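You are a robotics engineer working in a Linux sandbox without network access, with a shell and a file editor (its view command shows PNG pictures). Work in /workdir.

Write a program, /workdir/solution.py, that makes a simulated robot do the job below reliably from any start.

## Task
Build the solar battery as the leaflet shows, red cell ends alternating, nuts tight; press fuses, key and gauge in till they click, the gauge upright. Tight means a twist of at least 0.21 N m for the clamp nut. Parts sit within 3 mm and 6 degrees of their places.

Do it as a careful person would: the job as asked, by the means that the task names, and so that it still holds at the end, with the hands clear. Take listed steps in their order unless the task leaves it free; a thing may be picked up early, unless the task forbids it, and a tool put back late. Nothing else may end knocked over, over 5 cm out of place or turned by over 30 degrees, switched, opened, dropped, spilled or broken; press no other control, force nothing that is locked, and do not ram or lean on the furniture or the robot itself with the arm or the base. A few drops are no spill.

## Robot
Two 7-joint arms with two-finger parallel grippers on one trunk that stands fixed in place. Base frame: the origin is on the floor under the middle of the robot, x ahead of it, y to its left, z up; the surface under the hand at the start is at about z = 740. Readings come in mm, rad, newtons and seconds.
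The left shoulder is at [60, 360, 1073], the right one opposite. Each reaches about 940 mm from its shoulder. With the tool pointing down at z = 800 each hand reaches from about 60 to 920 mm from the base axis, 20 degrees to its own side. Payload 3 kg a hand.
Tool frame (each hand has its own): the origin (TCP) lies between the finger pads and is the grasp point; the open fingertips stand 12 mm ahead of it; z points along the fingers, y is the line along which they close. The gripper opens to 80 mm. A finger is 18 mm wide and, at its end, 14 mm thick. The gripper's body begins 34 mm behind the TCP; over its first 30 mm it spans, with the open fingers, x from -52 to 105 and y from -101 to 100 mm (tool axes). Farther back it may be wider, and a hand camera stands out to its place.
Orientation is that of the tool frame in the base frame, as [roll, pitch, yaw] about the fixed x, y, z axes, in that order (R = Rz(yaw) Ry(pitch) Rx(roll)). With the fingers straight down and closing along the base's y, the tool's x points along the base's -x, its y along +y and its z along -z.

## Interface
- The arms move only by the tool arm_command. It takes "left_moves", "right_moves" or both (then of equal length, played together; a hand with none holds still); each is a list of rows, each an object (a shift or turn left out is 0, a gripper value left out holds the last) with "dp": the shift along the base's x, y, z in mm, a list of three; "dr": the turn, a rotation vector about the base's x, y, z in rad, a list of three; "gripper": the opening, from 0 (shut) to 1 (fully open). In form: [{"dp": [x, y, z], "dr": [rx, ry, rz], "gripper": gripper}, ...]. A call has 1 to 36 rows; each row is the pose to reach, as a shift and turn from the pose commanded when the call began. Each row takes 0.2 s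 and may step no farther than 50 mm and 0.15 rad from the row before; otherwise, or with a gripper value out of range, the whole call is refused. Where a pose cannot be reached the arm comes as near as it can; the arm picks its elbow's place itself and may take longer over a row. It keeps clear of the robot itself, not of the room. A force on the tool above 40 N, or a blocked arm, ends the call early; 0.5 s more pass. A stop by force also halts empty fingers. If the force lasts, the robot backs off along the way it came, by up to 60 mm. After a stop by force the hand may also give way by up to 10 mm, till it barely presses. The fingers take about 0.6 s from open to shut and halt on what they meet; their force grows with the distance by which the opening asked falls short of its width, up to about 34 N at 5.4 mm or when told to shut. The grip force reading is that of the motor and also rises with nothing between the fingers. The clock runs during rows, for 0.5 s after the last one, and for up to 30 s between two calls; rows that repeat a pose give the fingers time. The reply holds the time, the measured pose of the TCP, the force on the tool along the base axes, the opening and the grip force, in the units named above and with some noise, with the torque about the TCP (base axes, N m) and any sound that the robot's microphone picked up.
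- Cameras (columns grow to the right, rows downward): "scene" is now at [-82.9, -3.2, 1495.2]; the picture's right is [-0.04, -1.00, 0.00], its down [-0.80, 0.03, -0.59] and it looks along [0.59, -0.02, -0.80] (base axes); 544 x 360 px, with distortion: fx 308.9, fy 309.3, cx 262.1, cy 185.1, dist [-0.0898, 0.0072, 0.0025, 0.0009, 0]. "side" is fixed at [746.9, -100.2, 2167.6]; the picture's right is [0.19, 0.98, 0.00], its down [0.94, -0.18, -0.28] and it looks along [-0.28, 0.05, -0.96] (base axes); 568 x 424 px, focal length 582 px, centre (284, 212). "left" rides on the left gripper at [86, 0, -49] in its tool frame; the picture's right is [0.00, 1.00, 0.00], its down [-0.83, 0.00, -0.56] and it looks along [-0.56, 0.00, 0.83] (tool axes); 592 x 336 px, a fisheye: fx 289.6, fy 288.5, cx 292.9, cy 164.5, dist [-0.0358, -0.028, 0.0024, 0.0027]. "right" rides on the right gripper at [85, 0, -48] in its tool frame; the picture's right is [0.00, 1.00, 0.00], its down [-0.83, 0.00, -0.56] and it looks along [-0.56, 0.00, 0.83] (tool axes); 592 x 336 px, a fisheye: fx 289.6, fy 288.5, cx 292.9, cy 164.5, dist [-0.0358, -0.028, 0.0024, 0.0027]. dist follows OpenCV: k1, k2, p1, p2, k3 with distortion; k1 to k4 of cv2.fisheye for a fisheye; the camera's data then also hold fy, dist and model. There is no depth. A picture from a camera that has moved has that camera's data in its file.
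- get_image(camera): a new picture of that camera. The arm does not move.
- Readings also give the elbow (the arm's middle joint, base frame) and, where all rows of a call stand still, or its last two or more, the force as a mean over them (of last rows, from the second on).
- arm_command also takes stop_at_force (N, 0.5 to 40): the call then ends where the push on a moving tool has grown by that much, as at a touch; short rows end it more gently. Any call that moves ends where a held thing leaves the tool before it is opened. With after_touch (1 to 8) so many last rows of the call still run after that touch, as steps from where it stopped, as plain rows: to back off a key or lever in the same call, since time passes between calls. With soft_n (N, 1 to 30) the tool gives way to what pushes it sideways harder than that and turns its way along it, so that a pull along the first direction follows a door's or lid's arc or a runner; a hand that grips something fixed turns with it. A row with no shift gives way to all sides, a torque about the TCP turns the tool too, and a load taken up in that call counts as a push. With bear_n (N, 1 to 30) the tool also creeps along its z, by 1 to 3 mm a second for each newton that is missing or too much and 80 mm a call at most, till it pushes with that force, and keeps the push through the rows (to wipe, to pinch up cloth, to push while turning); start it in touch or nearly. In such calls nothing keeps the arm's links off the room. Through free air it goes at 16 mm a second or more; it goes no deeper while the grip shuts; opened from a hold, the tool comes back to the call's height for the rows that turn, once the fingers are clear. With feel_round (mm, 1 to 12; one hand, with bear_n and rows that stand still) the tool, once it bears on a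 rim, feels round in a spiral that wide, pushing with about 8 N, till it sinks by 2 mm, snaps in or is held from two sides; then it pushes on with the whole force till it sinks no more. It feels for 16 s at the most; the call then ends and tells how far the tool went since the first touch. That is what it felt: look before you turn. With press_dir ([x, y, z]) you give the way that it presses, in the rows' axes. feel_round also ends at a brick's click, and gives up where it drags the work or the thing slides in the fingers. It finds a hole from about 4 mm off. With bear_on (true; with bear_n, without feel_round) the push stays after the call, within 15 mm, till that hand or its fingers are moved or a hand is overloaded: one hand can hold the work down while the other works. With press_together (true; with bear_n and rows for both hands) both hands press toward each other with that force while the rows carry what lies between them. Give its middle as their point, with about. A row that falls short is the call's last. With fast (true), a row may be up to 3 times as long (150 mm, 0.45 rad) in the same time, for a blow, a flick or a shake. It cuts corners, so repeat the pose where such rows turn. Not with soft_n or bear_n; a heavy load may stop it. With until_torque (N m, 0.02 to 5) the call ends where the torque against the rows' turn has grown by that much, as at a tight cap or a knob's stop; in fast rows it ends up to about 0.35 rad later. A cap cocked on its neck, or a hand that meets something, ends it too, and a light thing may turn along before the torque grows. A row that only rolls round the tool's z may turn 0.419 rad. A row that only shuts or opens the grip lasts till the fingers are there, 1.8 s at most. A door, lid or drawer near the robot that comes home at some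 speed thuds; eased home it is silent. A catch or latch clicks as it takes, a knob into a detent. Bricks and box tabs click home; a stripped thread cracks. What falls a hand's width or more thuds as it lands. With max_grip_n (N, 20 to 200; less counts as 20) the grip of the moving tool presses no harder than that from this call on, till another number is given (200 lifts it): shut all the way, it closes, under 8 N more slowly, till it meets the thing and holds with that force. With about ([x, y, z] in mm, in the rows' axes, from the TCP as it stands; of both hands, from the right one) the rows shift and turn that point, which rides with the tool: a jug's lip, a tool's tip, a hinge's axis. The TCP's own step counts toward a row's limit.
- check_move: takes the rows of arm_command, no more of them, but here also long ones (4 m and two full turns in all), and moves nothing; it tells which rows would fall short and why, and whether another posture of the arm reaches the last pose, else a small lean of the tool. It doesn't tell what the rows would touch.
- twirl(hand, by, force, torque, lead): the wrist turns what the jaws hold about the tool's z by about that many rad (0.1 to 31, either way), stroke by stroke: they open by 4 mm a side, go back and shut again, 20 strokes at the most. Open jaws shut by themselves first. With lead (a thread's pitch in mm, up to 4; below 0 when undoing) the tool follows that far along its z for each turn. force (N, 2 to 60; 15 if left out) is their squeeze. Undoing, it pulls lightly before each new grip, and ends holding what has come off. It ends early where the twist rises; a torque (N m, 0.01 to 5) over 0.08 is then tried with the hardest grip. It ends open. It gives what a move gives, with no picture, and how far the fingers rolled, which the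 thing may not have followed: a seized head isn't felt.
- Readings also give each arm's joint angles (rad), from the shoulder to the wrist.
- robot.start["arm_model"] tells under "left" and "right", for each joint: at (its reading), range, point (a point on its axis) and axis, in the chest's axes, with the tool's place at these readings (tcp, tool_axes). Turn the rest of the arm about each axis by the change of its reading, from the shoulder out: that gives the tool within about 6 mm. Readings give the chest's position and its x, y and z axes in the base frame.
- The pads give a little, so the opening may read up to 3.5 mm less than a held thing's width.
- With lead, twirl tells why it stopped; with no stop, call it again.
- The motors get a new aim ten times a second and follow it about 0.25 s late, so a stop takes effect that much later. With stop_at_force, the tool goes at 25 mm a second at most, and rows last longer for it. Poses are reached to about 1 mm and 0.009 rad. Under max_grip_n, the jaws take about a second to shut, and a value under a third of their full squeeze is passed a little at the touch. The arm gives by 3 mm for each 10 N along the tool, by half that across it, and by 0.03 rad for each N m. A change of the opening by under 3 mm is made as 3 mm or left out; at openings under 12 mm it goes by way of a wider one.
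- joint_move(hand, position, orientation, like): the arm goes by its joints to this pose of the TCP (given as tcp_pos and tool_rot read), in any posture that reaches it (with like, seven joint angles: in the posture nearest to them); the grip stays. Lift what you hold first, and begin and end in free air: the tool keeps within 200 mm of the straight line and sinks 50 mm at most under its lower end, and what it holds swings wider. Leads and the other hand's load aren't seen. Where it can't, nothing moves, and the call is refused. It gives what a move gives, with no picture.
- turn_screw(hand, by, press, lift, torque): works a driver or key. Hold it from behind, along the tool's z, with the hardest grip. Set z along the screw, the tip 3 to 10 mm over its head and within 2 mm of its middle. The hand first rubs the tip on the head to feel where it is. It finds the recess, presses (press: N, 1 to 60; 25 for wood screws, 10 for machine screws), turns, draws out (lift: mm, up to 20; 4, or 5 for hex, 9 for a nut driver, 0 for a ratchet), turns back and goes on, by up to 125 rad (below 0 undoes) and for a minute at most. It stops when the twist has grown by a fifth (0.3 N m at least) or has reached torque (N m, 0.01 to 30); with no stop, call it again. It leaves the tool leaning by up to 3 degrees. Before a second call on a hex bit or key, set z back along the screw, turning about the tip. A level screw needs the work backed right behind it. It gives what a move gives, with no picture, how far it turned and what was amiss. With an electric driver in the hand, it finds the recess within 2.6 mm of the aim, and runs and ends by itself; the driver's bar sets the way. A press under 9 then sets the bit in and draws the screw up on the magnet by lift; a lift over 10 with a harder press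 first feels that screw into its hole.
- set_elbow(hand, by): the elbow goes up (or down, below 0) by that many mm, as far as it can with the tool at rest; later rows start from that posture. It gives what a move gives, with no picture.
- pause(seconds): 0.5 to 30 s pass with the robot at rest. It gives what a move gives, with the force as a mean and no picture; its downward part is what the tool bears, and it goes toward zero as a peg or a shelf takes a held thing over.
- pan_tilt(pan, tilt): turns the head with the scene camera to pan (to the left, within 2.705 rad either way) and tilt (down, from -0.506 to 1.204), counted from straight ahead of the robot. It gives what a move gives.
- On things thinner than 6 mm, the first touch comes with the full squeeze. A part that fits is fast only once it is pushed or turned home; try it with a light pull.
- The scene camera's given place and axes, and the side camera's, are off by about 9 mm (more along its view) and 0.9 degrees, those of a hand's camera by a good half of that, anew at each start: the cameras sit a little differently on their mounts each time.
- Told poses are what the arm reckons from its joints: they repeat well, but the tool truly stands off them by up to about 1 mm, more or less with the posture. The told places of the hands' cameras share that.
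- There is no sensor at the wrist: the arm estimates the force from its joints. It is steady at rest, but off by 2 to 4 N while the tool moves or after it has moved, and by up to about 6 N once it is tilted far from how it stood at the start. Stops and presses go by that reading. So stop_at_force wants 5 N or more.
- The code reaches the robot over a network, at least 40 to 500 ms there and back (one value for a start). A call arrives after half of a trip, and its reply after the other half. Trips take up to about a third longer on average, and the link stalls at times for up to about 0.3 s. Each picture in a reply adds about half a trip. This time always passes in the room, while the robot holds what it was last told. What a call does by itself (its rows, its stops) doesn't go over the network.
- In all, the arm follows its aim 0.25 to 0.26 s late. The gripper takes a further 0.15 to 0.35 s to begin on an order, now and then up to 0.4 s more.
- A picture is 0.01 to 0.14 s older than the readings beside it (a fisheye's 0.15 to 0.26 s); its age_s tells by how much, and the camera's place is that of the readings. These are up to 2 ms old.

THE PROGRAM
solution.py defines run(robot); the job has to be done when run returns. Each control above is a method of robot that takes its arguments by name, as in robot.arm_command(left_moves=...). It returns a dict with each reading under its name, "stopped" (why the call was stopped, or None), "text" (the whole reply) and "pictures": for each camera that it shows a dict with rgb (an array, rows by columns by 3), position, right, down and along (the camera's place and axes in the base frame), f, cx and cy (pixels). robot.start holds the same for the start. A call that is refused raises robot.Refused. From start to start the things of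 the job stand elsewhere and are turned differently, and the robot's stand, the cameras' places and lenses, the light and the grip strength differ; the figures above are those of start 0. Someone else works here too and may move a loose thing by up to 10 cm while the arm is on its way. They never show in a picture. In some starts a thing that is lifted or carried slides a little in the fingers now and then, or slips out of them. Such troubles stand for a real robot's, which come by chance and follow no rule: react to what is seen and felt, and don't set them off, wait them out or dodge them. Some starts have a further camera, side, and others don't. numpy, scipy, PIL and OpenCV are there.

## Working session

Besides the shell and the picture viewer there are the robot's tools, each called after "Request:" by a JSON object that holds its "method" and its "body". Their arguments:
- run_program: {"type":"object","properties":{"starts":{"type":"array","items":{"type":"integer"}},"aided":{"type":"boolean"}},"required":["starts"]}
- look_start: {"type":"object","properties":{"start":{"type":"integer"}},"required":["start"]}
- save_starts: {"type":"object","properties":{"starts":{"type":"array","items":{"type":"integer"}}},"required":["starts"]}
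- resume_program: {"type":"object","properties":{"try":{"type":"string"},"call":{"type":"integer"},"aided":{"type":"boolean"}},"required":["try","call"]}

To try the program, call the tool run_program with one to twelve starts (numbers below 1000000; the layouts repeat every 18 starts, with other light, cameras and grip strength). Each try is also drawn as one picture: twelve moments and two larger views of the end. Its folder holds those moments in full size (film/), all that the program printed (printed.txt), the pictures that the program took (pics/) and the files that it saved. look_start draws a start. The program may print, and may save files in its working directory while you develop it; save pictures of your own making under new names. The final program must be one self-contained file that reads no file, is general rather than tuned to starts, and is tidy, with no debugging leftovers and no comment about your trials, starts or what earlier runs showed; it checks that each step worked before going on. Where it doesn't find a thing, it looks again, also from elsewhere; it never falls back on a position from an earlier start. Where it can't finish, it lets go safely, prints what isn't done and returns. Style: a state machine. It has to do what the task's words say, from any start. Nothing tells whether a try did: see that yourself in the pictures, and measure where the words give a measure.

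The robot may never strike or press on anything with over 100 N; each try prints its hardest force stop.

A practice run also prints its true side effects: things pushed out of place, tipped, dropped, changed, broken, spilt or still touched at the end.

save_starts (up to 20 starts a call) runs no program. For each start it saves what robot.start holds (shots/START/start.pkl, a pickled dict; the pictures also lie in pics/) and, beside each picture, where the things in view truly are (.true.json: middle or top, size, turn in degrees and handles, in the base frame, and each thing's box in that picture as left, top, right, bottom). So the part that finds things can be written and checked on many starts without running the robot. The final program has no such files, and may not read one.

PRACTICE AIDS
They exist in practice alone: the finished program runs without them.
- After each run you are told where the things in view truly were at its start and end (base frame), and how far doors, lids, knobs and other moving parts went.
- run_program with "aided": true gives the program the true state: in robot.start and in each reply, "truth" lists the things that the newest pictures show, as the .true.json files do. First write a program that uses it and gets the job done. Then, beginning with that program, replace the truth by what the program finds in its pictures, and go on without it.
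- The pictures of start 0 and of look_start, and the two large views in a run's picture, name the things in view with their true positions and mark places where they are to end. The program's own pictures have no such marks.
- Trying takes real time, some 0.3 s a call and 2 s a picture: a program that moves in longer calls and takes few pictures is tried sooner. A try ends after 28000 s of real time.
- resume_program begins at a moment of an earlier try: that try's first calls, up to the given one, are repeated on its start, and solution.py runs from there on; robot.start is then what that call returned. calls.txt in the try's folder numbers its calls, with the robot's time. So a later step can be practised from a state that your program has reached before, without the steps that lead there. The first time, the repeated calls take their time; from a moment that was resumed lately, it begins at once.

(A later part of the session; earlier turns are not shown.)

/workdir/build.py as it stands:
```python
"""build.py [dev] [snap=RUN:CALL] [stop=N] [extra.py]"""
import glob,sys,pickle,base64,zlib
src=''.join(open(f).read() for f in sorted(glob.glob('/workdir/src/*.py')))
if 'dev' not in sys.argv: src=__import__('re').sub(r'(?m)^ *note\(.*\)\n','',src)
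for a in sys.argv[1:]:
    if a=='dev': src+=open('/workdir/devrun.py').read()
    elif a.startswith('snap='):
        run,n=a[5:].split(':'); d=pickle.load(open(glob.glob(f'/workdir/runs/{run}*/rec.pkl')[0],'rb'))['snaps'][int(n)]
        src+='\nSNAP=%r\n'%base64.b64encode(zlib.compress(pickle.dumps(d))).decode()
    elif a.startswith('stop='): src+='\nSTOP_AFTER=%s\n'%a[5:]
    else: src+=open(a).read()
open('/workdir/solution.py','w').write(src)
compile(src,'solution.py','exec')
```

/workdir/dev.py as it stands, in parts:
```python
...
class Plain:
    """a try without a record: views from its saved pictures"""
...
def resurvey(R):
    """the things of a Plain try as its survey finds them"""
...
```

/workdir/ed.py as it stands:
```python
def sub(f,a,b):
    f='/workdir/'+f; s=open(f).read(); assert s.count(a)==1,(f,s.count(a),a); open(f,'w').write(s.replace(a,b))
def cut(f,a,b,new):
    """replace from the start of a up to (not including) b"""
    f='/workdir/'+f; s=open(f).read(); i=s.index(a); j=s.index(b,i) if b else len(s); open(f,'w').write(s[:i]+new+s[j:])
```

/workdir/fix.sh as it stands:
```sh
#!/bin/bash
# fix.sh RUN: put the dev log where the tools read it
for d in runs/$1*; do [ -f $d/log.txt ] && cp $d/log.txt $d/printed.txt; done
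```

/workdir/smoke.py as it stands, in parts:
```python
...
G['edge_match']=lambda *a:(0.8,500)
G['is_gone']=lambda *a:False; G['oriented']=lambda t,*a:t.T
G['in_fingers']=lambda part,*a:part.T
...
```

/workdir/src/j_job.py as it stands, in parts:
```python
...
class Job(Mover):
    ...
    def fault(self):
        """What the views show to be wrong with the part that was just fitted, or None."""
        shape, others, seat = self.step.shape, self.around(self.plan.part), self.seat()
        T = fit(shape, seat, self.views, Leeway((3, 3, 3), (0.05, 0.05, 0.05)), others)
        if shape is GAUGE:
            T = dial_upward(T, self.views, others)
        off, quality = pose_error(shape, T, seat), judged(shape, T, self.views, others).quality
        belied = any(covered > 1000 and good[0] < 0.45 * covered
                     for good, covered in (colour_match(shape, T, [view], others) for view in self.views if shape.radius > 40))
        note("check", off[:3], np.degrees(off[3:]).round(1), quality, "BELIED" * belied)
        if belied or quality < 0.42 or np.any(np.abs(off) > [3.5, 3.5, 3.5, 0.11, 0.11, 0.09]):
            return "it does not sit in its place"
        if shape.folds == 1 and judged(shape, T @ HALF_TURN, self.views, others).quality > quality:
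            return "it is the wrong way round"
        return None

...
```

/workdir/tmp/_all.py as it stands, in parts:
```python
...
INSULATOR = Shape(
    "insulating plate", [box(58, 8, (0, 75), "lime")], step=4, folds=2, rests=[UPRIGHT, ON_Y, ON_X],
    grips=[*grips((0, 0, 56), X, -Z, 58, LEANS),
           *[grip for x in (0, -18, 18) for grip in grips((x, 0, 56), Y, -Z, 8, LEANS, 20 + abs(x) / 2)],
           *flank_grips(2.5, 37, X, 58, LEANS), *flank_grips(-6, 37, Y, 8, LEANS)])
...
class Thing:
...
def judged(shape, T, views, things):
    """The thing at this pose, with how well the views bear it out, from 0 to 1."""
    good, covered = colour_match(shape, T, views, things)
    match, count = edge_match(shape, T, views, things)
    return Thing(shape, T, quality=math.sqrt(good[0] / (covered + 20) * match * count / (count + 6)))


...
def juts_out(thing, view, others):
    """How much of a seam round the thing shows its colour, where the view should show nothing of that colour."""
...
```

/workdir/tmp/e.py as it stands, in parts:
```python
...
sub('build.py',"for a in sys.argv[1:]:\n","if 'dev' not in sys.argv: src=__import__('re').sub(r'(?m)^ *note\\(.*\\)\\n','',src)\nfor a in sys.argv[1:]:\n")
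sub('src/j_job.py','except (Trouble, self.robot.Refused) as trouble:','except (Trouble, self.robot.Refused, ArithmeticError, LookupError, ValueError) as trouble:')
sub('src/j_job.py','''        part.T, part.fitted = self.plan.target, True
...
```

```bash
cd /workdir && python3 - <<'E'
from ed import *
sub('src/j_job.py','''        if shape.folds == 1 and judged(''','''        if shape is INSULATOR and any(juts_out(Thing(shape, T), view, others) > 0.2 for view in self.views[-3:]):
            return "it stands cocked in its slot"
        if shape.folds == 1 and judged(''')
E
sed -i "s|^G\['is_gone'\]=|G['juts_out']=lambda *a:0; G['is_gone']=|" smoke.py
export OMP_NUM_THREADS=1 OPENBLAS_NUM_THREADS=1; python3 build.py dev && python3 smoke.py 3 2>&1 | tail -3 | cut -c1-200
```

```text
the battery is built
calls 524 cpu 21 done 20 troubles []
start 3 calls 333 rows 2511
```

Request:
{"method": "run_program", "body": {"starts": [79,80,83,85,87,89,90,91,92,93,94,95]}}

```text
start 79: the program ran to its end; ended at 1378 s after 642 calls; force stops 0; side effects: none; picture: runs/025_start79/film.png
truly, at the start (base frame, mm): battery cell middle [623.0, 106.0, 798.0], turned 167.0 degrees; battery cell middle [298.0, 224.0, 798.0], turned -26.0 degrees; battery cell middle [461.0, 492.0, 798.0], turned -63.0 degrees; battery cell middle [509.0, 204.0, 798.0], turned -51.0 degrees; insulating plate middle [393.0, 286.0, 782.0], turned -85.0 degrees; copper link middle [672.0, -250.0, 749.0], turned 61.0 degrees; insulating plate middle [397.0, 241.0, 782.0], turned -85.0 degrees; copper link middle [447.0, -199.0, 749.0], turned -28.0 degrees; insulating plate middle [402.0, 196.0, 782.0], turned -85.0 degrees; copper link middle [488.0, -266.0, 749.0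], turned 59.0 degrees; red terminal middle [626.0, -208.0, 761.0], turned -93.0 degrees; black terminal middle [357.0, -294.0, 761.0], turned 37.0 degrees; pressure plate middle [285.0, 35.0, 746.0], turned -90.0 degrees; clamp nut middle [402.0, -351.0, 748.0], turned -158.0 degrees; clamp nut middle [462.0, -408.0, 748.0], turned 114.0 degrees; red fuse middle [307.0, -143.0, 744.0], turned -88.0 degrees
truly, at the end (base frame, mm): battery cell middle [520.0, 21.0, 806.0], turned 90.0 degrees; battery cell middle [519.0, -66.0, 806.0], turned 90.0 degrees; battery cell middle [520.0, -22.0, 806.0], turned -90.0 degrees; battery cell middle [519.0, 66.0, 806.0], turned -90.0 degrees; insulating plate middle [519.0, 44.0, 785.0], turned -90.0 degrees; copper link middle [535.0, -45.0, 865.0], turned 90.0 degrees; insulating plate middle [519.0, 0.0, 785.0], turned 90.0 degrees; copper link middle [505.0, 0.0, 865.0], turned -90.0 degrees; insulating plate middle [520.0, -44.0, 785.0], turned -90.0 degrees; copper link middle [534.0, 44.0, 865.0], turned 90.0 degrees; red terminal middle [504.0, 67.0, 877.0], turned -93.0 degrees; black terminal middle [504.0, -66.0, 877.0], turned -173.0 degrees; pressure plate middle [519.0, 0.0, 881.0], turned -90.0 degrees; clamp nut middle [519.0, -110.0, 896.0], turned 171.0 degrees; clamp nut middle [519.0, 110.0, 896.0], turned 73.0 degrees; red fuse middle [439.0, 98.0, 777.0], turned -90.0 degrees
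cell: the right arm was stopped: stopped in row 4 (right hand): the held thing left the tool; the commanded pose is now the measured one
the battery is built
calls 642 cpu 99 done 20 troubles [('cell', 1)]

start 80: the program ran to its end; ended at 1285 s after 608 calls; force stops 0; side effects: none; picture: runs/025_start80/film.png
truly, at the start (base frame, mm): battery cell middle [679.0, 59.0, 798.0], turned -175.0 degrees; battery cell middle [552.0, 315.0, 798.0], turned 86.0 degrees; battery cell middle [326.0, 391.0, 798.0], turned 67.0 degrees; battery cell middle [638.0, 536.0, 798.0], turned -97.0 degrees; insulating plate middle [416.0, 481.0, 782.0], turned -80.0 degrees; copper link middle [431.0, -67.0, 749.0], turned -107.0 degrees; insulating plate middle [424.0, 437.0, 782.0], turned -80.0 degrees; copper link middle [759.0, -161.0, 749.0], turned 126.0 degrees; insulating plate middle [432.0, 393.0, 782.0], turned -80.0 degrees; copper link middle [388.0, -284.0, 749.0], turned -132.0 degrees; red terminal middle [386.0, -30.0, 761.0], turned 26.0 degrees; black terminal middle [402.0, -212.0, 761.0], turned -10.0 degrees; pressure plate middle [345.0, 186.0, 746.0], turned -93.0 degrees; clamp nut middle [336.0, -33.0, 748.0], turned -94.0 degrees; clamp nut middle [434.0, -359.0, 748.0], turned 120.0 degrees; red fuse middle [449.0, -289.0, 744.0], turned -96.0 degrees
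truly, at the end (base frame, mm): battery cell middle [568.0, 172.0, 806.0], turned 90.0 degrees; battery cell middle [568.0, 128.0, 806.0], turned -90.0 degrees; battery cell middle [569.0, 83.0, 806.0], turned 90.0 degrees; battery cell middle [569.0, 216.0, 806.0], turned -90.0 degrees; insulating plate middle [569.0, 194.0, 785.0], turned -90.0 degrees; copper link middle [584.0, 194.0, 865.0], turned -90.0 degrees; insulating plate middle [568.0, 150.0, 785.0], turned 90.0 degrees; copper link middle [584.0, 105.0, 865.0], turned 90.0 degrees; insulating plate middle [569.0, 106.0, 785.0], turned 90.0 degrees; copper link middle [554.0, 150.0, 865.0], turned -90.0 degrees; red terminal middle [554.0, 216.0, 877.0], turned 26.0 degrees; black terminal middle [553.0, 83.0, 877.0], turned -11.0 degrees; pressure plate middle [570.0, 149.0, 881.0], turned -90.0 degrees; clamp nut middle [569.0, 260.0, 896.0], turned -120.0 degrees; clamp nut middle [569.0, 40.0, 896.0], turned 94.0 degrees; red fuse middle [489.0, 248.0, 777.0], turned 90.0 degrees
the battery is built
calls 608 cpu 93 done 20 troubles []

start 83: the program ran to its end; ended at 1958 s after 764 calls; force stops 0; side effects: none; picture: runs/025_start83/film.png
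truly, at the start (base frame, mm): battery cell middle [627.0, 479.0, 798.0], turned -175.0 degrees; battery cell middle [369.0, 360.0, 798.0], turned 148.0 degrees; battery cell middle [445.0, 627.0, 798.0], turned 154.0 degrees; battery cell middle [614.0, 328.0, 798.0], turned 85.0 degrees; insulating plate middle [463.0, 523.0, 782.0], turned -90.0 degrees; copper link middle [337.0, -48.0, 749.0], turned 18.0 degrees; insulating plate middle [463.0, 478.0, 782.0], turned -90.0 degrees; copper link middle [452.0, -186.0, 749.0], turned -44.0 degrees; insulating plate middle [463.0, 433.0, 782.0], turned -90.0 degrees; copper link middle [269.0, -251.0, 749.0], turned -90.0 degrees; red terminal middle [434.0, -26.0, 761.0], turned -93.0 degrees; black terminal middle [424.0, -121.0, 761.0], turned -151.0 degrees; pressure plate middle [342.0, 128.0, 746.0], turned 92.0 degrees; clamp nut middle [509.0, -292.0, 748.0], turned -163.0 degrees; clamp nut middle [572.0, -281.0, 748.0], turned -43.0 degrees; red fuse middle [342.0, -124.0, 744.0], turned 176.0 degrees
truly, at the end (base frame, mm): battery cell middle [519.0, 128.0, 806.0], turned -90.0 degrees; battery cell middle [520.0, 83.0, 806.0], turned 90.0 degrees; battery cell middle [519.0, 172.0, 806.0], turned 90.0 degrees; battery cell middle [520.0, 216.0, 806.0], turned -90.0 degrees; insulating plate middle [520.0, 193.0, 785.0], turned -90.0 degrees; copper link middle [535.0, 195.0, 865.0], turned 90.0 degrees; insulating plate middle [519.0, 150.0, 785.0], turned 90.0 degrees; copper link middle [504.0, 149.0, 865.0], turned -90.0 degrees; insulating plate middle [520.0, 106.0, 785.0], turned -90.0 degrees; copper link middle [535.0, 105.0, 865.0], turned -90.0 degrees; red terminal middle [505.0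, 215.0, 877.0], turned -93.0 degrees; black terminal middle [506.0, 83.0, 877.0], turned -152.0 degrees; pressure plate middle [520.0, 149.0, 881.0], turned -90.0 degrees; clamp nut middle [519.0, 40.0, 896.0], turned 170.0 degrees; clamp nut middle [520.0, 260.0, 896.0], turned -70.0 degrees; red fuse middle [440.0, 248.0, 777.0], turned -90.0 degrees
blue fuse: the blue fuse is not where it was
yellow fuse: the right arm was stopped: stopped in row 3 (right hand): the held thing left the tool; the commanded pose is now the measured one
insulating plate: the insulating plate is not where it was
insulating plate: the left arm was stopped: stopped in row 4 (left hand): the held thing left the tool; the commanded pose is now the measured one
insulating plate: the insulating plate is not where it was
link: the right arm was stopped: stopped in row 4 (right hand): the held thing left the tool; the commanded pose is now the measured one
the battery is built
calls 764 cpu 118 done 20 troubles [('blue fuse', 1), ('yellow fuse', 1), ('insulating plate', 2), ('insulating plate', 1), ('link', 1)]

start 85: the program ran to its end; ended at 1494 s after 669 calls; force stops 0; side effects: none; picture: runs/025_start85/film.png
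truly, at the start (base frame, mm): battery cell middle [560.0, 222.0, 798.0], turned 113.0 degrees; battery cell middle [376.0, 405.0, 798.0], turned 155.0 degrees; battery cell middle [501.0, 355.0, 798.0], turned 25.0 degrees; battery cell middle [643.0, 363.0, 798.0], turned 105.0 degrees; insulating plate middle [347.0, 311.0, 782.0], turned -66.0 degrees; copper link middle [328.0, -323.0, 749.0], turned -110.0 degrees; insulating plate middle [365.0, 270.0, 782.0], turned -66.0 degrees; copper link middle [267.0, -163.0, 749.0], turned 90.0 degrees; insulating plate middle [384.0, 229.0, 782.0], turned -66.0 degrees; copper link middle [357.0, -234.0, 749.0], turned 62.0 degrees; red terminal middle [695.0, -294.0, 761.0], turned -21.0 degrees; black terminal middle [489.0, -287.0, 761.0], turned 34.0 degrees; pressure plate middle [314.0, 17.0, 746.0], turned -81.0 degrees; clamp nut middle [759.0, -190.0, 748.0], turned -68.0 degrees; clamp nut middle [342.0, -400.0, 748.0], turned 93.0 degrees; red fuse middle [477.0, -186.0, 744.0], turned 90.0 degrees
truly, at the end (base frame, mm): battery cell middle [520.0, 22.0, 806.0], turned 90.0 degrees; battery cell middle [520.0, -67.0, 806.0], turned 90.0 degrees; battery cell middle [520.0, 66.0, 806.0], turned -90.0 degrees; battery cell middle [521.0, -22.0, 806.0], turned -90.0 degrees; insulating plate middle [520.0, -44.0, 785.0], turned -90.0 degrees; copper link middle [536.0, -44.0, 865.0], turned -90.0 degrees; insulating plate middle [520.0, 0.0, 785.0], turned -90.0 degrees; copper link middle [535.0, 43.0, 865.0], turned 90.0 degrees; insulating plate middle [521.0, 44.0, 785.0], turned -90.0 degrees; copper link middle [506.0, 1.0, 865.0], turned 90.0 degrees; red terminal middle [505.0, 66.0, 877.0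], turned -22.0 degrees; black terminal middle [505.0, -66.0, 877.0], turned 33.0 degrees; pressure plate middle [521.0, 0.0, 881.0], turned -90.0 degrees; clamp nut middle [520.0, -110.0, 896.0], turned -96.0 degrees; clamp nut middle [520.0, 110.0, 896.0], turned 69.0 degrees; red fuse middle [440.0, 97.0, 777.0], turned -91.0 degrees
insulating plate: the insulating plate is not where it was
the battery is built
calls 669 cpu 90 done 20 troubles [('insulating plate', 1)]

start 87: the program ran to its end; ended at 1633 s after 640 calls; force stops 0; side effects: none; picture: runs/025_start87/film.png
truly, at the start (base frame, mm): battery cell middle [461.0, 344.0, 798.0], turned 41.0 degrees; battery cell middle [413.0, 424.0, 798.0], turned 171.0 degrees; battery cell middle [650.0, 230.0, 798.0], turned -85.0 degrees; battery cell middle [573.0, 309.0, 798.0], turned -166.0 degrees; insulating plate middle [460.0, 215.0, 782.0], turned -84.0 degrees; copper link middle [308.0, -16.0, 749.0], turned -174.0 degrees; insulating plate middle [465.0, 171.0, 782.0], turned -84.0 degrees; copper link middle [609.0, -84.0, 749.0], turned 51.0 degrees; insulating plate middle [470.0, 126.0, 782.0], turned -84.0 degrees; copper link middle [677.0, -479.0, 749.0], turned 4.0 degrees; red terminal middle [279.0, -96.0, 761.0], turned -47.0 degrees; black terminal middle [335.0, -243.0, 761.0], turned 141.0 degrees; pressure plate middle [294.0, 180.0, 746.0], turned -80.0 degrees; clamp nut middle [334.0, -469.0, 748.0], turned 127.0 degrees; clamp nut middle [631.0, -212.0, 748.0], turned -143.0 degrees; red fuse middle [411.0, -264.0, 744.0], turned 47.0 degrees
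truly, at the end (base frame, mm): battery cell middle [518.0, -117.0, 806.0], turned 89.0 degrees; battery cell middle [519.0, -28.0, 806.0], turned 89.0 degrees; battery cell middle [518.0, -72.0, 806.0], turned -91.0 degrees; battery cell middle [519.0, 16.0, 806.0], turned -91.0 degrees; insulating plate middle [519.0, -50.0, 785.0], turned -90.0 degrees; copper link middle [535.0, -6.0, 865.0], turned -91.0 degrees; insulating plate middle [520.0, -7.0, 785.0], turned -91.0 degrees; copper link middle [532.0, -95.0, 865.0], turned 89.0 degrees; insulating plate middle [519.0, -94.0, 785.0], turned -90.0 degrees; copper link middle [504.0, -49.0, 865.0], turned 89.0 degrees; red terminal middle [505.0, 15.0, 877.0], turned -47.0 degrees; black terminal middle [503.0, -117.0, 877.0], turned -159.0 degrees; pressure plate middle [519.0, -51.0, 881.0], turned -91.0 degrees; clamp nut middle [518.0, -161.0, 896.0], turned 100.0 degrees; clamp nut middle [520.0, 59.0, 896.0], turned -175.0 degrees; red fuse middle [440.0, 48.0, 777.0], turned -90.0 degrees
nut: the right arm was stopped: out of reach
nut: the right arm was stopped: out of reach
the battery is built
calls 640 cpu 85 done 20 troubles [('nut', 2)]

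start 89: the program ran to its end; ended at 1322 s after 595 calls; force stops 0; side effects: none; picture: runs/025_start89/film.png
truly, at the start (base frame, mm): battery cell middle [566.0, 475.0, 798.0], turned 120.0 degrees; battery cell middle [501.0, 214.0, 798.0], turned 93.0 degrees; battery cell middle [655.0, 265.0, 798.0], turned -125.0 degrees; battery cell middle [529.0, 406.0, 798.0], turned -172.0 degrees; insulating plate middle [358.0, 291.0, 782.0], turned -68.0 degrees; copper link middle [324.0, -292.0, 749.0], turned 98.0 degrees; insulating plate middle [375.0, 249.0, 782.0], turned -68.0 degrees; copper link middle [623.0, 51.0, 749.0], turned -131.0 degrees; insulating plate middle [393.0, 207.0, 782.0], turned -68.0 degrees; copper link middle [632.0, -211.0, 749.0], turned 98.0 degrees; red terminal middle [281.0, -158.0, 761.0], turned -139.0 degrees; black terminal middle [409.0, -364.0, 761.0], turned -15.0 degrees; pressure plate middle [305.0, 8.0, 746.0], turned -84.0 degrees; clamp nut middle [450.0, -448.0, 748.0], turned -8.0 degrees; clamp nut middle [627.0, -338.0, 748.0], turned 158.0 degrees; red fuse middle [318.0, -393.0, 744.0], turned -119.0 degrees
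truly, at the end (base frame, mm): battery cell middle [519.0, -22.0, 806.0], turned -90.0 degrees; battery cell middle [520.0, -66.0, 806.0], turned 90.0 degrees; battery cell middle [520.0, 66.0, 806.0], turned -90.0 degrees; battery cell middle [519.0, 22.0, 806.0], turned 90.0 degrees; insulating plate middle [520.0, 0.0, 785.0], turned -90.0 degrees; copper link middle [505.0, 0.0, 865.0], turned 90.0 degrees; insulating plate middle [519.0, 43.0, 785.0], turned -90.0 degrees; copper link middle [535.0, 43.0, 865.0], turned -90.0 degrees; insulating plate middle [520.0, -44.0, 785.0], turned -90.0 degrees; copper link middle [535.0, -43.0, 865.0], turned 90.0 degrees; red terminal middle [506.0, 65.0, 877.0], turned -109.0 degrees; black terminal middle [505.0, -66.0, 877.0], turned -16.0 degrees; pressure plate middle [520.0, -1.0, 881.0], turned -90.0 degrees; clamp nut middle [519.0, -110.0, 896.0], turned -37.0 degrees; clamp nut middle [520.0, 110.0, 896.0], turned 128.0 degrees; red fuse middle [440.0, 97.0, 777.0], turned 90.0 degrees
the battery is built
calls 595 cpu 75 done 20 troubles []

start 90: the program ran to its end; ended at 1605 s after 711 calls; force stops 0; side effects: none; picture: runs/025_start90/film.png
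truly, at the start (base frame, mm): battery cell middle [319.0, 203.0, 798.0], turned -23.0 degrees; battery cell middle [402.0, 362.0, 798.0], turned 139.0 degrees; battery cell middle [584.0, 258.0, 798.0], turned 74.0 degrees; battery cell middle [509.0, 181.0, 798.0], turned -58.0 degrees; insulating plate middle [417.0, 275.0, 782.0], turned -92.0 degrees; copper link middle [606.0, -7.0, 749.0], turned -133.0 degrees; insulating plate middle [415.0, 230.0, 782.0], turned -92.0 degrees; copper link middle [283.0, 52.0, 749.0], turned 96.0 degrees; insulating plate middle [413.0, 185.0, 782.0], turned -92.0 degrees; copper link middle [462.0, -184.0, 749.0], turned -8.0 degrees; red terminal middle [440.0, -258.0, 761.0], turned -73.0 degrees; black terminal middle [418.0, -328.0, 761.0], turned -132.0 degrees; pressure plate middle [342.0, 13.0, 746.0], turned -91.0 degrees; clamp nut middle [458.0, -466.0, 748.0], turned 126.0 degrees; clamp nut middle [684.0, -277.0, 748.0], turned -178.0 degrees; red fuse middle [583.0, -472.0, 744.0], turned 82.0 degrees
truly, at the end (base frame, mm): battery cell middle [520.0, 21.0, 806.0], turned 89.0 degrees; battery cell middle [520.0, -67.0, 806.0], turned 90.0 degrees; battery cell middle [519.0, 66.0, 806.0], turned -90.0 degrees; battery cell middle [519.0, -22.0, 806.0], turned -90.0 degrees; insulating plate middle [520.0, 43.0, 785.0], turned -90.0 degrees; insulating plate middle [519.0, 0.0, 785.0], turned 90.0 degrees; copper link middle [535.0, -44.0, 865.0], turned 90.0 degrees; insulating plate middle [519.0, -44.0, 785.0], turned -90.0 degrees; copper link middle [506.0, 0.0, 865.0], turned -91.0 degrees; red terminal middle [505.0, 67.0, 877.0], turned -74.0 degrees; black terminal middle [505.0, -66.0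, 877.0], turned -132.0 degrees; pressure plate middle [519.0, -1.0, 881.0], turned -90.0 degrees; clamp nut middle [520.0, 110.0, 896.0], turned 105.0 degrees; clamp nut middle [519.0, -110.0, 896.0], turned 152.0 degrees; red fuse middle [440.0, 98.0, 777.0], turned 90.0 degrees; blue fuse middle [440.0, 52.0, 777.0], turned 90.0 degrees
insulating plate: the right arm was stopped: stopped in row 5 (right hand): the held thing left the tool; the commanded pose is now the measured one
insulating plate: the left arm was stopped: stopped in row 4 (left hand): the held thing left the tool; the commanded pose is now the measured one
link: the right arm was stopped: stopped in row 4 (right hand): the held thing left the tool; the commanded pose is now the measured one
the battery is built
calls 711 cpu 101 done 20 troubles [('insulating plate', 1), ('insulating plate', 1), ('link', 1)]

start 91: the program ran to its end; ended at 1368 s after 590 calls; force stops 0; side effects: none; picture: runs/025_start91/film.png
truly, at the start (base frame, mm): battery cell middle [580.0, 462.0, 798.0], turned -173.0 degrees; battery cell middle [707.0, 40.0, 798.0], turned 35.0 degrees; battery cell middle [603.0, 231.0, 798.0], turned 110.0 degrees; battery cell middle [692.0, 377.0, 798.0], turned 169.0 degrees; insulating plate middle [492.0, 329.0, 782.0], turned -99.0 degrees; copper link middle [463.0, -299.0, 749.0], turned -16.0 degrees; insulating plate middle [485.0, 285.0, 782.0], turned -99.0 degrees; copper link middle [487.0, -216.0, 749.0], turned 105.0 degrees; insulating plate middle [478.0, 240.0, 782.0], turned -99.0 degrees; copper link middle [801.0, -392.0, 749.0], turned -69.0 degrees; red terminal middle [441.0, -174.0, 761.0], turned 112.0 degrees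; black terminal middle [710.0, -196.0, 761.0], turned -13.0 degrees; pressure plate middle [410.0, 54.0, 746.0], turned 88.0 degrees; clamp nut middle [651.0, -493.0, 748.0], turned -6.0 degrees; clamp nut middle [389.0, -209.0, 748.0], turned -116.0 degrees; red fuse middle [492.0, -478.0, 744.0], turned -127.0 degrees
truly, at the end (base frame, mm): battery cell middle [620.0, 67.0, 806.0], turned -90.0 degrees; battery cell middle [620.0, 22.0, 806.0], turned 90.0 degrees; battery cell middle [620.0, -66.0, 806.0], turned 90.0 degrees; battery cell middle [620.0, -21.0, 806.0], turned -90.0 degrees; insulating plate middle [620.0, 0.0, 785.0], turned -90.0 degrees; copper link middle [605.0, 0.0, 865.0], turned 90.0 degrees; insulating plate middle [619.0, -43.0, 785.0], turned -90.0 degrees; copper link middle [635.0, 45.0, 865.0], turned 90.0 degrees; insulating plate middle [620.0, 44.0, 785.0], turned 90.0 degrees; copper link middle [635.0, -43.0, 865.0], turned -90.0 degrees; red terminal middle [606.0, 66.0, 877.0], turned 112.0 degrees; black terminal middle [605.0, -66.0, 877.0], turned -13.0 degrees; pressure plate middle [619.0, 0.0, 881.0], turned -90.0 degrees; clamp nut middle [620.0, -110.0, 896.0], turned -35.0 degrees; clamp nut middle [619.0, 110.0, 896.0], turned -96.0 degrees; red fuse middle [539.0, 98.0, 777.0], turned 90.0 degrees
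the battery is built
calls 590 cpu 79 done 20 troubles []

start 92: the program ran to its end; ended at 1728 s after 727 calls; force stops 0; side effects: none; picture: runs/025_start92/film.png
truly, at the start (base frame, mm): battery cell middle [639.0, 82.0, 798.0], turned -1.0 degrees; battery cell middle [574.0, 182.0, 798.0], turned -26.0 degrees; battery cell middle [440.0, 351.0, 798.0], turned 146.0 degrees; battery cell middle [735.0, 227.0, 798.0], turned -138.0 degrees; insulating plate middle [352.0, 229.0, 782.0], turned -79.0 degrees; copper link middle [430.0, -448.0, 749.0], turned -174.0 degrees; insulating plate middle [361.0, 185.0, 782.0], turned -79.0 degrees; copper link middle [527.0, -235.0, 749.0], turned -87.0 degrees; insulating plate middle [369.0, 140.0, 782.0], turned -79.0 degrees; copper link middle [451.0, -242.0, 749.0], turned -136.0 degrees; red terminal middle [479.0, -322.0, 761.0], turned 85.0 degrees; black terminal middle [322.0, -272.0, 761.0], turned -145.0 degrees; pressure plate middle [371.0, -43.0, 746.0], turned -97.0 degrees; clamp nut middle [367.0, -201.0, 748.0], turned 0.0 degrees; clamp nut middle [373.0, -286.0, 748.0], turned -170.0 degrees; red fuse middle [327.0, -126.0, 751.0], turned -97.0 degrees
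truly, at the end (base frame, mm): battery cell middle [570.0, -28.0, 806.0], turned 89.0 degrees; battery cell middle [570.0, 16.0, 806.0], turned -90.0 degrees; battery cell middle [570.0, -116.0, 806.0], turned 90.0 degrees; battery cell middle [570.0, -71.0, 806.0], turned -90.0 degrees; insulating plate middle [570.0, -94.0, 785.0], turned 90.0 degrees; copper link middle [586.0, -94.0, 865.0], turned -90.0 degrees; insulating plate middle [569.0, -50.0, 785.0], turned -90.0 degrees; copper link middle [585.0, -6.0, 865.0], turned -92.0 degrees; insulating plate middle [570.0, -6.0, 785.0], turned -90.0 degrees; copper link middle [556.0, -49.0, 865.0], turned -90.0 degrees; red terminal middle [556.0, 16.0, 877.0], turned 79.0 degrees; black terminal middle [555.0, -117.0, 877.0], turned -18.0 degrees; pressure plate middle [569.0, -50.0, 881.0], turned -90.0 degrees; clamp nut middle [570.0, 60.0, 896.0], turned -31.0 degrees; clamp nut middle [569.0, -160.0, 896.0], turned -19.0 degrees; red fuse middle [490.0, 49.0, 777.0], turned 90.0 degrees
insulating plate: the right arm was stopped: stopped in row 4 (right hand): the held thing left the tool; the commanded pose is now the measured one
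link: the right arm was stopped: stopped in row 7 (right hand): the held thing left the tool; the commanded pose is now the measured one
nut: it does not go in
the battery is built
calls 727 cpu 108 done 20 troubles [('insulating plate', 1), ('link', 1), ('nut', 1)]

start 93: the program ran to its end; ended at 1260 s after 601 calls; force stops 0; side effects: none; picture: runs/025_start93/film.png
truly, at the start (base frame, mm): battery cell middle [656.0, 310.0, 798.0], turned 113.0 degrees; battery cell middle [346.0, 537.0, 798.0], turned -90.0 degrees; battery cell middle [764.0, 524.0, 798.0], turned -136.0 degrees; battery cell middle [685.0, 582.0, 798.0], turned -41.0 degrees; insulating plate middle [502.0, 383.0, 782.0], turned -63.0 degrees; copper link middle [524.0, -260.0, 749.0], turned -67.0 degrees; insulating plate middle [522.0, 343.0, 782.0], turned -63.0 degrees; copper link middle [416.0, -378.0, 749.0], turned -3.0 degrees; insulating plate middle [543.0, 303.0, 782.0], turned -63.0 degrees; copper link middle [554.0, -402.0, 749.0], turned -29.0 degrees; red terminal middle [397.0, -90.0, 761.0], turned 81.0 degrees; black terminal middle [413.0, 25.0, 761.0], turned 129.0 degrees; pressure plate middle [356.0, 196.0, 746.0], turned 93.0 degrees; clamp nut middle [688.0, -208.0, 748.0], turned -122.0 degrees; clamp nut middle [612.0, -328.0, 748.0], turned -113.0 degrees; red fuse middle [507.0, -170.0, 744.0], turned 112.0 degrees
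truly, at the end (base frame, mm): battery cell middle [570.0, 122.0, 806.0], turned 90.0 degrees; battery cell middle [570.0, 78.0, 806.0], turned -90.0 degrees; battery cell middle [570.0, 33.0, 806.0], turned 90.0 degrees; battery cell middle [570.0, 166.0, 806.0], turned -90.0 degrees; insulating plate middle [569.0, 56.0, 785.0], turned -90.0 degrees; copper link middle [555.0, 101.0, 865.0], turned -90.0 degrees; insulating plate middle [570.0, 143.0, 785.0], turned -90.0 degrees; copper link middle [586.0, 56.0, 865.0], turned 90.0 degrees; insulating plate middle [570.0, 100.0, 785.0], turned -90.0 degrees; copper link middle [585.0, 145.0, 865.0], turned 90.0 degrees; red terminal middle [555.0, 165.0, 877.0], turned 80.0 degrees; black terminal middle [556.0, 34.0, 877.0], turned 128.0 degrees; pressure plate middle [570.0, 99.0, 881.0], turned -90.0 degrees; clamp nut middle [570.0, -10.0, 896.0], turned -155.0 degrees; clamp nut middle [570.0, 210.0, 896.0], turned -144.0 degrees; red fuse middle [490.0, 197.0, 777.0], turned 90.0 degrees
the battery is built
calls 601 cpu 78 done 20 troubles []

start 94: the program ran to its end; ended at 1373 s after 647 calls; force stops 0; side effects: none; picture: runs/025_start94/film.png
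truly, at the start (base frame, mm): battery cell middle [756.0, 428.0, 798.0], turned 35.0 degrees; battery cell middle [664.0, 361.0, 798.0], turned -102.0 degrees; battery cell middle [655.0, 420.0, 798.0], turned -60.0 degrees; battery cell middle [715.0, 654.0, 798.0], turned -124.0 degrees; insulating plate middle [517.0, 508.0, 782.0], turned -105.0 degrees; copper link middle [510.0, -32.0, 749.0], turned -12.0 degrees; insulating plate middle [505.0, 464.0, 782.0], turned -105.0 degrees; copper link middle [496.0, -98.0, 749.0], turned 135.0 degrees; insulating plate middle [493.0, 421.0, 782.0], turned -105.0 degrees; copper link middle [505.0, -223.0, 749.0], turned 176.0 degrees; red terminal middle [489.0, -321.0, 761.0], turned 5.0 degrees; black terminal middle [365.0, 50.0, 761.0], turned -173.0 degrees; pressure plate middle [449.0, 139.0, 746.0], turned -94.0 degrees; clamp nut middle [608.0, -299.0, 748.0], turned 180.0 degrees; clamp nut middle [432.0, -105.0, 748.0], turned 103.0 degrees; red fuse middle [560.0, -142.0, 744.0], turned 44.0 degrees
truly, at the end (base frame, mm): battery cell middle [620.0, 128.0, 806.0], turned -90.0 degrees; battery cell middle [620.0, 171.0, 806.0], turned 90.0 degrees; battery cell middle [620.0, 216.0, 806.0], turned -90.0 degrees; battery cell middle [619.0, 84.0, 806.0], turned 90.0 degrees; insulating plate middle [619.0, 150.0, 785.0], turned 90.0 degrees; copper link middle [635.0, 105.0, 865.0], turned -90.0 degrees; insulating plate middle [620.0, 194.0, 785.0], turned 90.0 degrees; copper link middle [635.0, 194.0, 865.0], turned 90.0 degrees; insulating plate middle [619.0, 106.0, 785.0], turned 90.0 degrees; copper link middle [606.0, 150.0, 865.0], turned -90.0 degrees; red terminal middle [606.0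, 217.0, 877.0], turned 6.0 degrees; black terminal middle [605.0, 83.0, 877.0], turned -172.0 degrees; pressure plate middle [620.0, 150.0, 881.0], turned -90.0 degrees; clamp nut middle [620.0, 40.0, 896.0], turned 149.0 degrees; clamp nut middle [620.0, 260.0, 896.0], turned 73.0 degrees; red fuse middle [540.0, 248.0, 777.0], turned -89.0 degrees
insulating plate: the insulating plate is not where it was
the battery is built
calls 647 cpu 84 done 20 troubles [('insulating plate', 1)]

start 95: the program ran to its end; ended at 1564 s after 741 calls; force stops 0; side effects: none; picture: runs/025_start95/film.png
truly, at the start (base frame, mm): battery cell middle [566.0, 379.0, 798.0], turned -122.0 degrees; battery cell middle [358.0, 354.0, 798.0], turned 60.0 degrees; battery cell middle [723.0, 554.0, 798.0], turned -124.0 degrees; battery cell middle [502.0, 548.0, 798.0], turned -58.0 degrees; insulating plate middle [449.0, 448.0, 782.0], turned -81.0 degrees; copper link middle [445.0, -217.0, 749.0], turned 111.0 degrees; insulating plate middle [455.0, 404.0, 782.0], turned -81.0 degrees; copper link middle [516.0, -324.0, 749.0], turned 128.0 degrees; insulating plate middle [462.0, 359.0, 782.0], turned -81.0 degrees; copper link middle [516.0, -133.0, 749.0], turned -130.0 degrees; red terminal middle [640.0, 103.0, 761.0], turned -24.0 degrees; black terminal middle [528.0, -70.0, 761.0], turned -39.0 degrees; pressure plate middle [361.0, 139.0, 746.0], turned -102.0 degrees; clamp nut middle [333.0, -139.0, 748.0], turned -84.0 degrees; clamp nut middle [672.0, -201.0, 748.0], turned -23.0 degrees; red fuse middle [460.0, -65.0, 744.0], turned -31.0 degrees
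truly, at the end (base frame, mm): battery cell middle [570.0, 216.0, 806.0], turned -90.0 degrees; battery cell middle [569.0, 128.0, 806.0], turned -90.0 degrees; battery cell middle [570.0, 171.0, 806.0], turned 90.0 degrees; battery cell middle [570.0, 84.0, 806.0], turned 90.0 degrees; insulating plate middle [570.0, 150.0, 785.0], turned -90.0 degrees; copper link middle [585.0, 105.0, 865.0], turned 90.0 degrees; insulating plate middle [569.0, 194.0, 785.0], turned 90.0 degrees; copper link middle [555.0, 150.0, 865.0], turned -90.0 degrees; insulating plate middle [570.0, 106.0, 785.0], turned 90.0 degrees; copper link middle [586.0, 194.0, 865.0], turned -90.0 degrees; red terminal middle [555.0, 216.0, 877.0], turned 66.0 degrees; black terminal middle [556.0, 84.0, 877.0], turned -37.0 degrees; pressure plate middle [569.0, 149.0, 881.0], turned -90.0 degrees; clamp nut middle [570.0, 260.0, 896.0], turned -105.0 degrees; clamp nut middle [570.0, 40.0, 896.0], turned -46.0 degrees; red fuse middle [490.0, 247.0, 777.0], turned -90.0 degrees
yellow fuse: the yellow fuse is not where it was
insulating plate: the right arm was stopped: stopped in row 4 (right hand): the held thing left the tool; the commanded pose is now the measured one
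cell: the left arm was stopped: stopped in row 6 (left hand): the held thing left the tool; the commanded pose is now the measured one
link: the right arm was stopped: stopped in row 4 (right hand): the held thing left the tool; the commanded pose is now the measured one
the battery is built
calls 741 cpu 116 done 20 troubles [('yellow fuse', 1), ('insulating plate', 1), ('cell', 1), ('link', 1)]
```

```bash
cd /workdir && ./fix.sh 025; cp -r src old/src_run025; grep -n "nut" -A8 runs/025_start87/printed.txt | tail -48 | cut -c1-330; echo ======; grep -B7 -A6 "does not go in" runs/025_start92/printed.txt | cut -c1-260
```

```text
285:@550 nut at [ 631. -213.  749.] right w30 p[ 0.  0. 17.] z[ 0.  0. -1.] to [520.  60. 887.] yaw -0.0 cpu 78
286-    sight 552 [ 0.1 -0.1 -0.2] [ 0.1 -0.  -0. ] 0.86 
287-    sight 554 [-0.2 -0.   0.6] [0.1 0.2 0.1] 0.85 
288-    sight 557 [ 0.6  0.1 -0.9] [0.1 0.1 0.1] 0.81 
289-    in hand 559 [ 0.2 -0.2  0. ] roll 0.0 0.83 -0.35 
290-    in hand 562 [-0.   0.1 -0. ] roll 0.0 0.85 -0.42 
291-    case [ 0.49  0.76 -0.91] 0.72 206
292-    case [ 0.49  0.76 -0.91] 0.72 206
293-    in hand 564 [0.1 0.  0. ] roll 0.0 0.84 -0.39 
--
306:@580 nut at [ 335. -469.  749.] right w30 p[ 0.  0. 17.] z[ 0.  0. -1.] to [ 520. -160.  887.] yaw -0.0 cpu 79
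307-    sight 583 [ 0.1 -0.1 -0.5] [ 0. -0.  0.] 0.82 
308-      [584] arm_command: right hand out of reach, approached as far as the arm can: row 2 (row 2: joint 4 at its end (1 is at the shoulder); short by 12.0 mm and 0.0 rad)
309:nut: the right arm was stopped: out of reach
310-      [585] arm_command: right hand out of reach, approached as far as the arm can: row 2 (row 2: joint 4, 7 at its end (1 is at the shoulder); short by 18.0 mm and 0.0 rad)
311:nut: the right arm was stopped: out of reach
312-    case [-0.22  0.11 -0.11] 0.69 166
313:    FOUND nut [ 334. -469.  749.] up [-0.01  0.02  1.  ] 0.9
314:@597 nut at [ 334. -469.  749.] right w30 p[ 0.  0. 17.] z[ 0.  0. -1.] to [ 520. -160.  887.] yaw 2.6 cpu 81
315-    sight 599 [-0.5  0.2 -0.6] [-0.1 -0.2 -0.6] 0.85 
316-    sight 601 [-0.7  0.5 -1.7] [ 0.  -0.1 -0.5] 0.85 
317-    sight 604 [ 0.6 -0.4  0.9] [-0.2 -0.   0.2] 0.82 
318-    in hand 606 [-0.3 -0.1 -0. ] roll 0.0 0.87 -0.45 
319-    in hand 609 [-0.   0.1 -0. ] roll 0.0 0.85 -0.44 
320-    follow [ 0.41  0.49 -0.03 -0.   -0.   -0.  ] [0.77, 0.09, 0.24, 0.13]
321-    in hand 618 [ 0. -0. -0.] roll 0.0 0.84 -0.41 
322-    case [-0.68  0.26 -2.34] 0.64 322
--
339:calls 640 cpu 85 done 20 troubles [('nut', 2)]
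======
    case [ 0.6  -0.51  0.43] 0.64 277
    case [ 0.6  -0.51  0.43] 0.64 277
    in hand 639 [0.1 0.2 0. ] roll 0.0 0.86 -0.42 
    case [ 0.67 -0.59  0.09] 0.65 553
    sunk [ 1.03 -0.9  27.88] [-0.1 -0.8  1.5]
      [642] arm_command: the left went: [-3.3, -1.1, -12.4] | stopped in row 3 (left hand): it sank and bears again, or is held from two sides
    felt [-2.57 -1.5  15.48] [-0.2  1.   1.6]
nut: it does not go in
    in hand 646 [-0.3  0.  -0. ] roll 0.0 0.47 -0.09 
    case [ 0.24 -0.58  0.18] 0.54 798
    FOUND nut [518. 199. 748.] up [ 0.01 -0.02  1.  ] 0.9
@659 nut at [518. 199. 749.] left w30 p[ 0.  0. 17.] z[ 0.  0. -1.] to [569.  61. 887.] yaw -1.0 cpu 105
    sight 661 [-0.1  0.2 -0.2] [0.1 0.  0.3] 0.85 
    sight 663 [ 0.6 -0.1 -1.4] [ 0.   0.2 -0.4] 0.85 
```

```bash
cd /workdir && for k in 83 85 94 95; do echo == $k; grep -B4 -A4 "not where it was" runs/025_start$k/log.txt | cut -c1-200; done; grep -l BUG runs/025*/log.txt
```

```text
== 83
    check [ 0.76  0.67 -0.74] [ 0.1 -2.1  0.4] 0.87 
@81 blue fuse at [614. -67. 744.] right w29 p[-12.  -0.  14.] z[0.9  0.   0.43] to [ 623. -137.  744.] yaw 2.9 cpu 30
    sight 85 [0.2 0.1 0.3] [ 0.   0.  -0.9] 0.8 
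    sight 87 [0. 0. 0.] [0. 0. 0.] 0.33 NOT
blue fuse: the blue fuse is not where it was
    case [ 0.44 -0.23  0.72] 0.73 871
    FOUND blue fuse [ 652. -139.  744.] up [-1. -0.  0.] 0.83
@96 blue fuse at [ 652. -139.  744.] right w29 p[-9.  0. 18.] z[1. 0. 0.] to [ 623. -137.  744.] yaw 3.0 cpu 34
    sight 98 [-0.2 -0.2  0.3] [0.1 0.1 0.2] 0.87 
--
    case [-0.01  0.15 -0.28] 0.75 2468
    check [-0.94 -0.38  0.14] [-0.1  0.9 -0.6] 0.84 
@338 insulating plate at [463. 478. 782.] left w58 p[ 0. -0. 69.] z[ 0.    0.15 -0.99] to [520. 150. 748.] yaw -1.6 cpu 62
    sight 340 [0. 0. 0.] [0. 0. 0.] 0.46 NOT
insulating plate: the insulating plate is not where it was
    case [-0.88  0.9   1.07] 0.69 614
    FOUND insulating plate [463. 478. 782.] up [ 0.   -0.01  1.  ] 0.68
@347 insulating plate at [463. 478. 782.] left w58 p[-0.  0. 69.] z[ 0.   -0.15 -0.99] to [520. 150. 748.] yaw -1.6 cpu 67
    sight 349 [-0.1  0.4 -0.5] [ 0.1 -0.  -0.5] 0.7 
--
    case [ 0.26 -0.42  0.11] 0.69 551
    check [-0.08 -0.08 -0.97] [ 0.9 -0.3  0.4] 0.81 
@424 insulating plate at [463. 433. 782.] left w58 p[ 0.  0. 69.] z[ 0.   -0.15 -0.99] to [520. 106. 748.] yaw -1.6 cpu 85
    sight 426 [0. 0. 0.] [0. 0. 0.] 0.42 NOT
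insulating plate: the insulating plate is not where it was
    case [-0.2  -0.12  0.45] 0.69 790
    FOUND insulating plate [463. 433. 782.] up [ 0. -0.  1.] 0.73
@434 insulating plate at [463. 433. 782.] left w58 p[ 0.  1. 70.] z[ 0.   -0.3  -0.96] to [520. 106. 748.] yaw -1.6 cpu 90
    sight 437 [ 0.3 -1.3 -0.8] [ 0.1  0.1 -0.4] 0.53 
== 85
    case [ 0.26 -0.03 -0.45] 0.73 569
    check [ 0.37 -0.59 -0.15] [-0.5 -0.   0.1] 0.84 
@271 insulating plate at [346. 311. 782.] left w58 p[ 0. -1. 70.] z[ 0.    0.3  -0.96] to [460. 480. 740.] yaw -2.4 cpu 45
    sight 273 [0. 0. 0.] [0. 0. 0.] 0.45 NOT
insulating plate: the insulating plate is not where it was
    case [-1.16 -0.1   0.62] 0.66 676
    FOUND insulating plate [345. 313. 778.] up [-0. -0.  1.] 0.79
@281 insulating plate at [345. 313. 778.] left w58 p[ 0. -1. 71.] z[ 0.    0.43 -0.9 ] to [460. 480. 740.] yaw -2.4 cpu 49
    sight 283 [ 1.7 -2.3  1.7] [ 0.1  0.1 -0.2] 0.53 
== 94
    case [ 0.06 -0.19  0.08] 0.65 550
    check [-0.2  -0.11 -0.93] [ 1.  -0.2 -0.1] 0.75 
@334 insulating plate at [490. 422. 782.] left w58 p[ 0. -0. 69.] z[-0.    0.15 -0.99] to [620. 106. 747.] yaw -1.6 cpu 54
    sight 336 [0. 0. 0.] [0. 0. 0.] 0.26 NOT
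insulating plate: the insulating plate is not where it was
    case [-0.83  0.39  0.31] 0.77 885
    FOUND insulating plate [492. 421. 782.] up [0.01 0.   1.  ] 0.68
@345 insulating plate at [492. 421. 782.] left w58 p[ 0.  0. 69.] z[ 0.   -0.15 -0.99] to [620. 106. 747.] yaw -1.6 cpu 59
    sight 347 [ 0.4  0.4 -0.1] [-0.  -0.   0.3] 0.74 
== 95
    check [0.01 0.74 0.26] [ 0.7  0.9 -0.9] 0.7 
@121 yellow fuse at [681. 186. 744.] left w29 p[-9.  0. 18.] z[1. 0. 0.] to [ 437. -117.  744.] yaw -1.8 cpu 44
    sight 123 [ 0.2 -0.2 -0.1] [-0.  -0.1 -0.3] 0.9 
    sight 125 [0. 0. 0.] [0. 0. 0.] 0.39 NOT
yellow fuse: the yellow fuse is not where it was
    case [ 0.22 -0.33 -0.41] 0.8 1566
    FOUND yellow fuse [707. 242. 744.] up [-1. -0. -0.] 0.83
@132 yellow fuse at [707. 242. 744.] left w29 p[-9.  0. 24.] z[1. 0. 0.] to [ 437. -117.  744.] yaw -1.7 cpu 49
    sight 134 [0.5 0.5 0. ] [-0.   0.  -0.7] 0.9 
```

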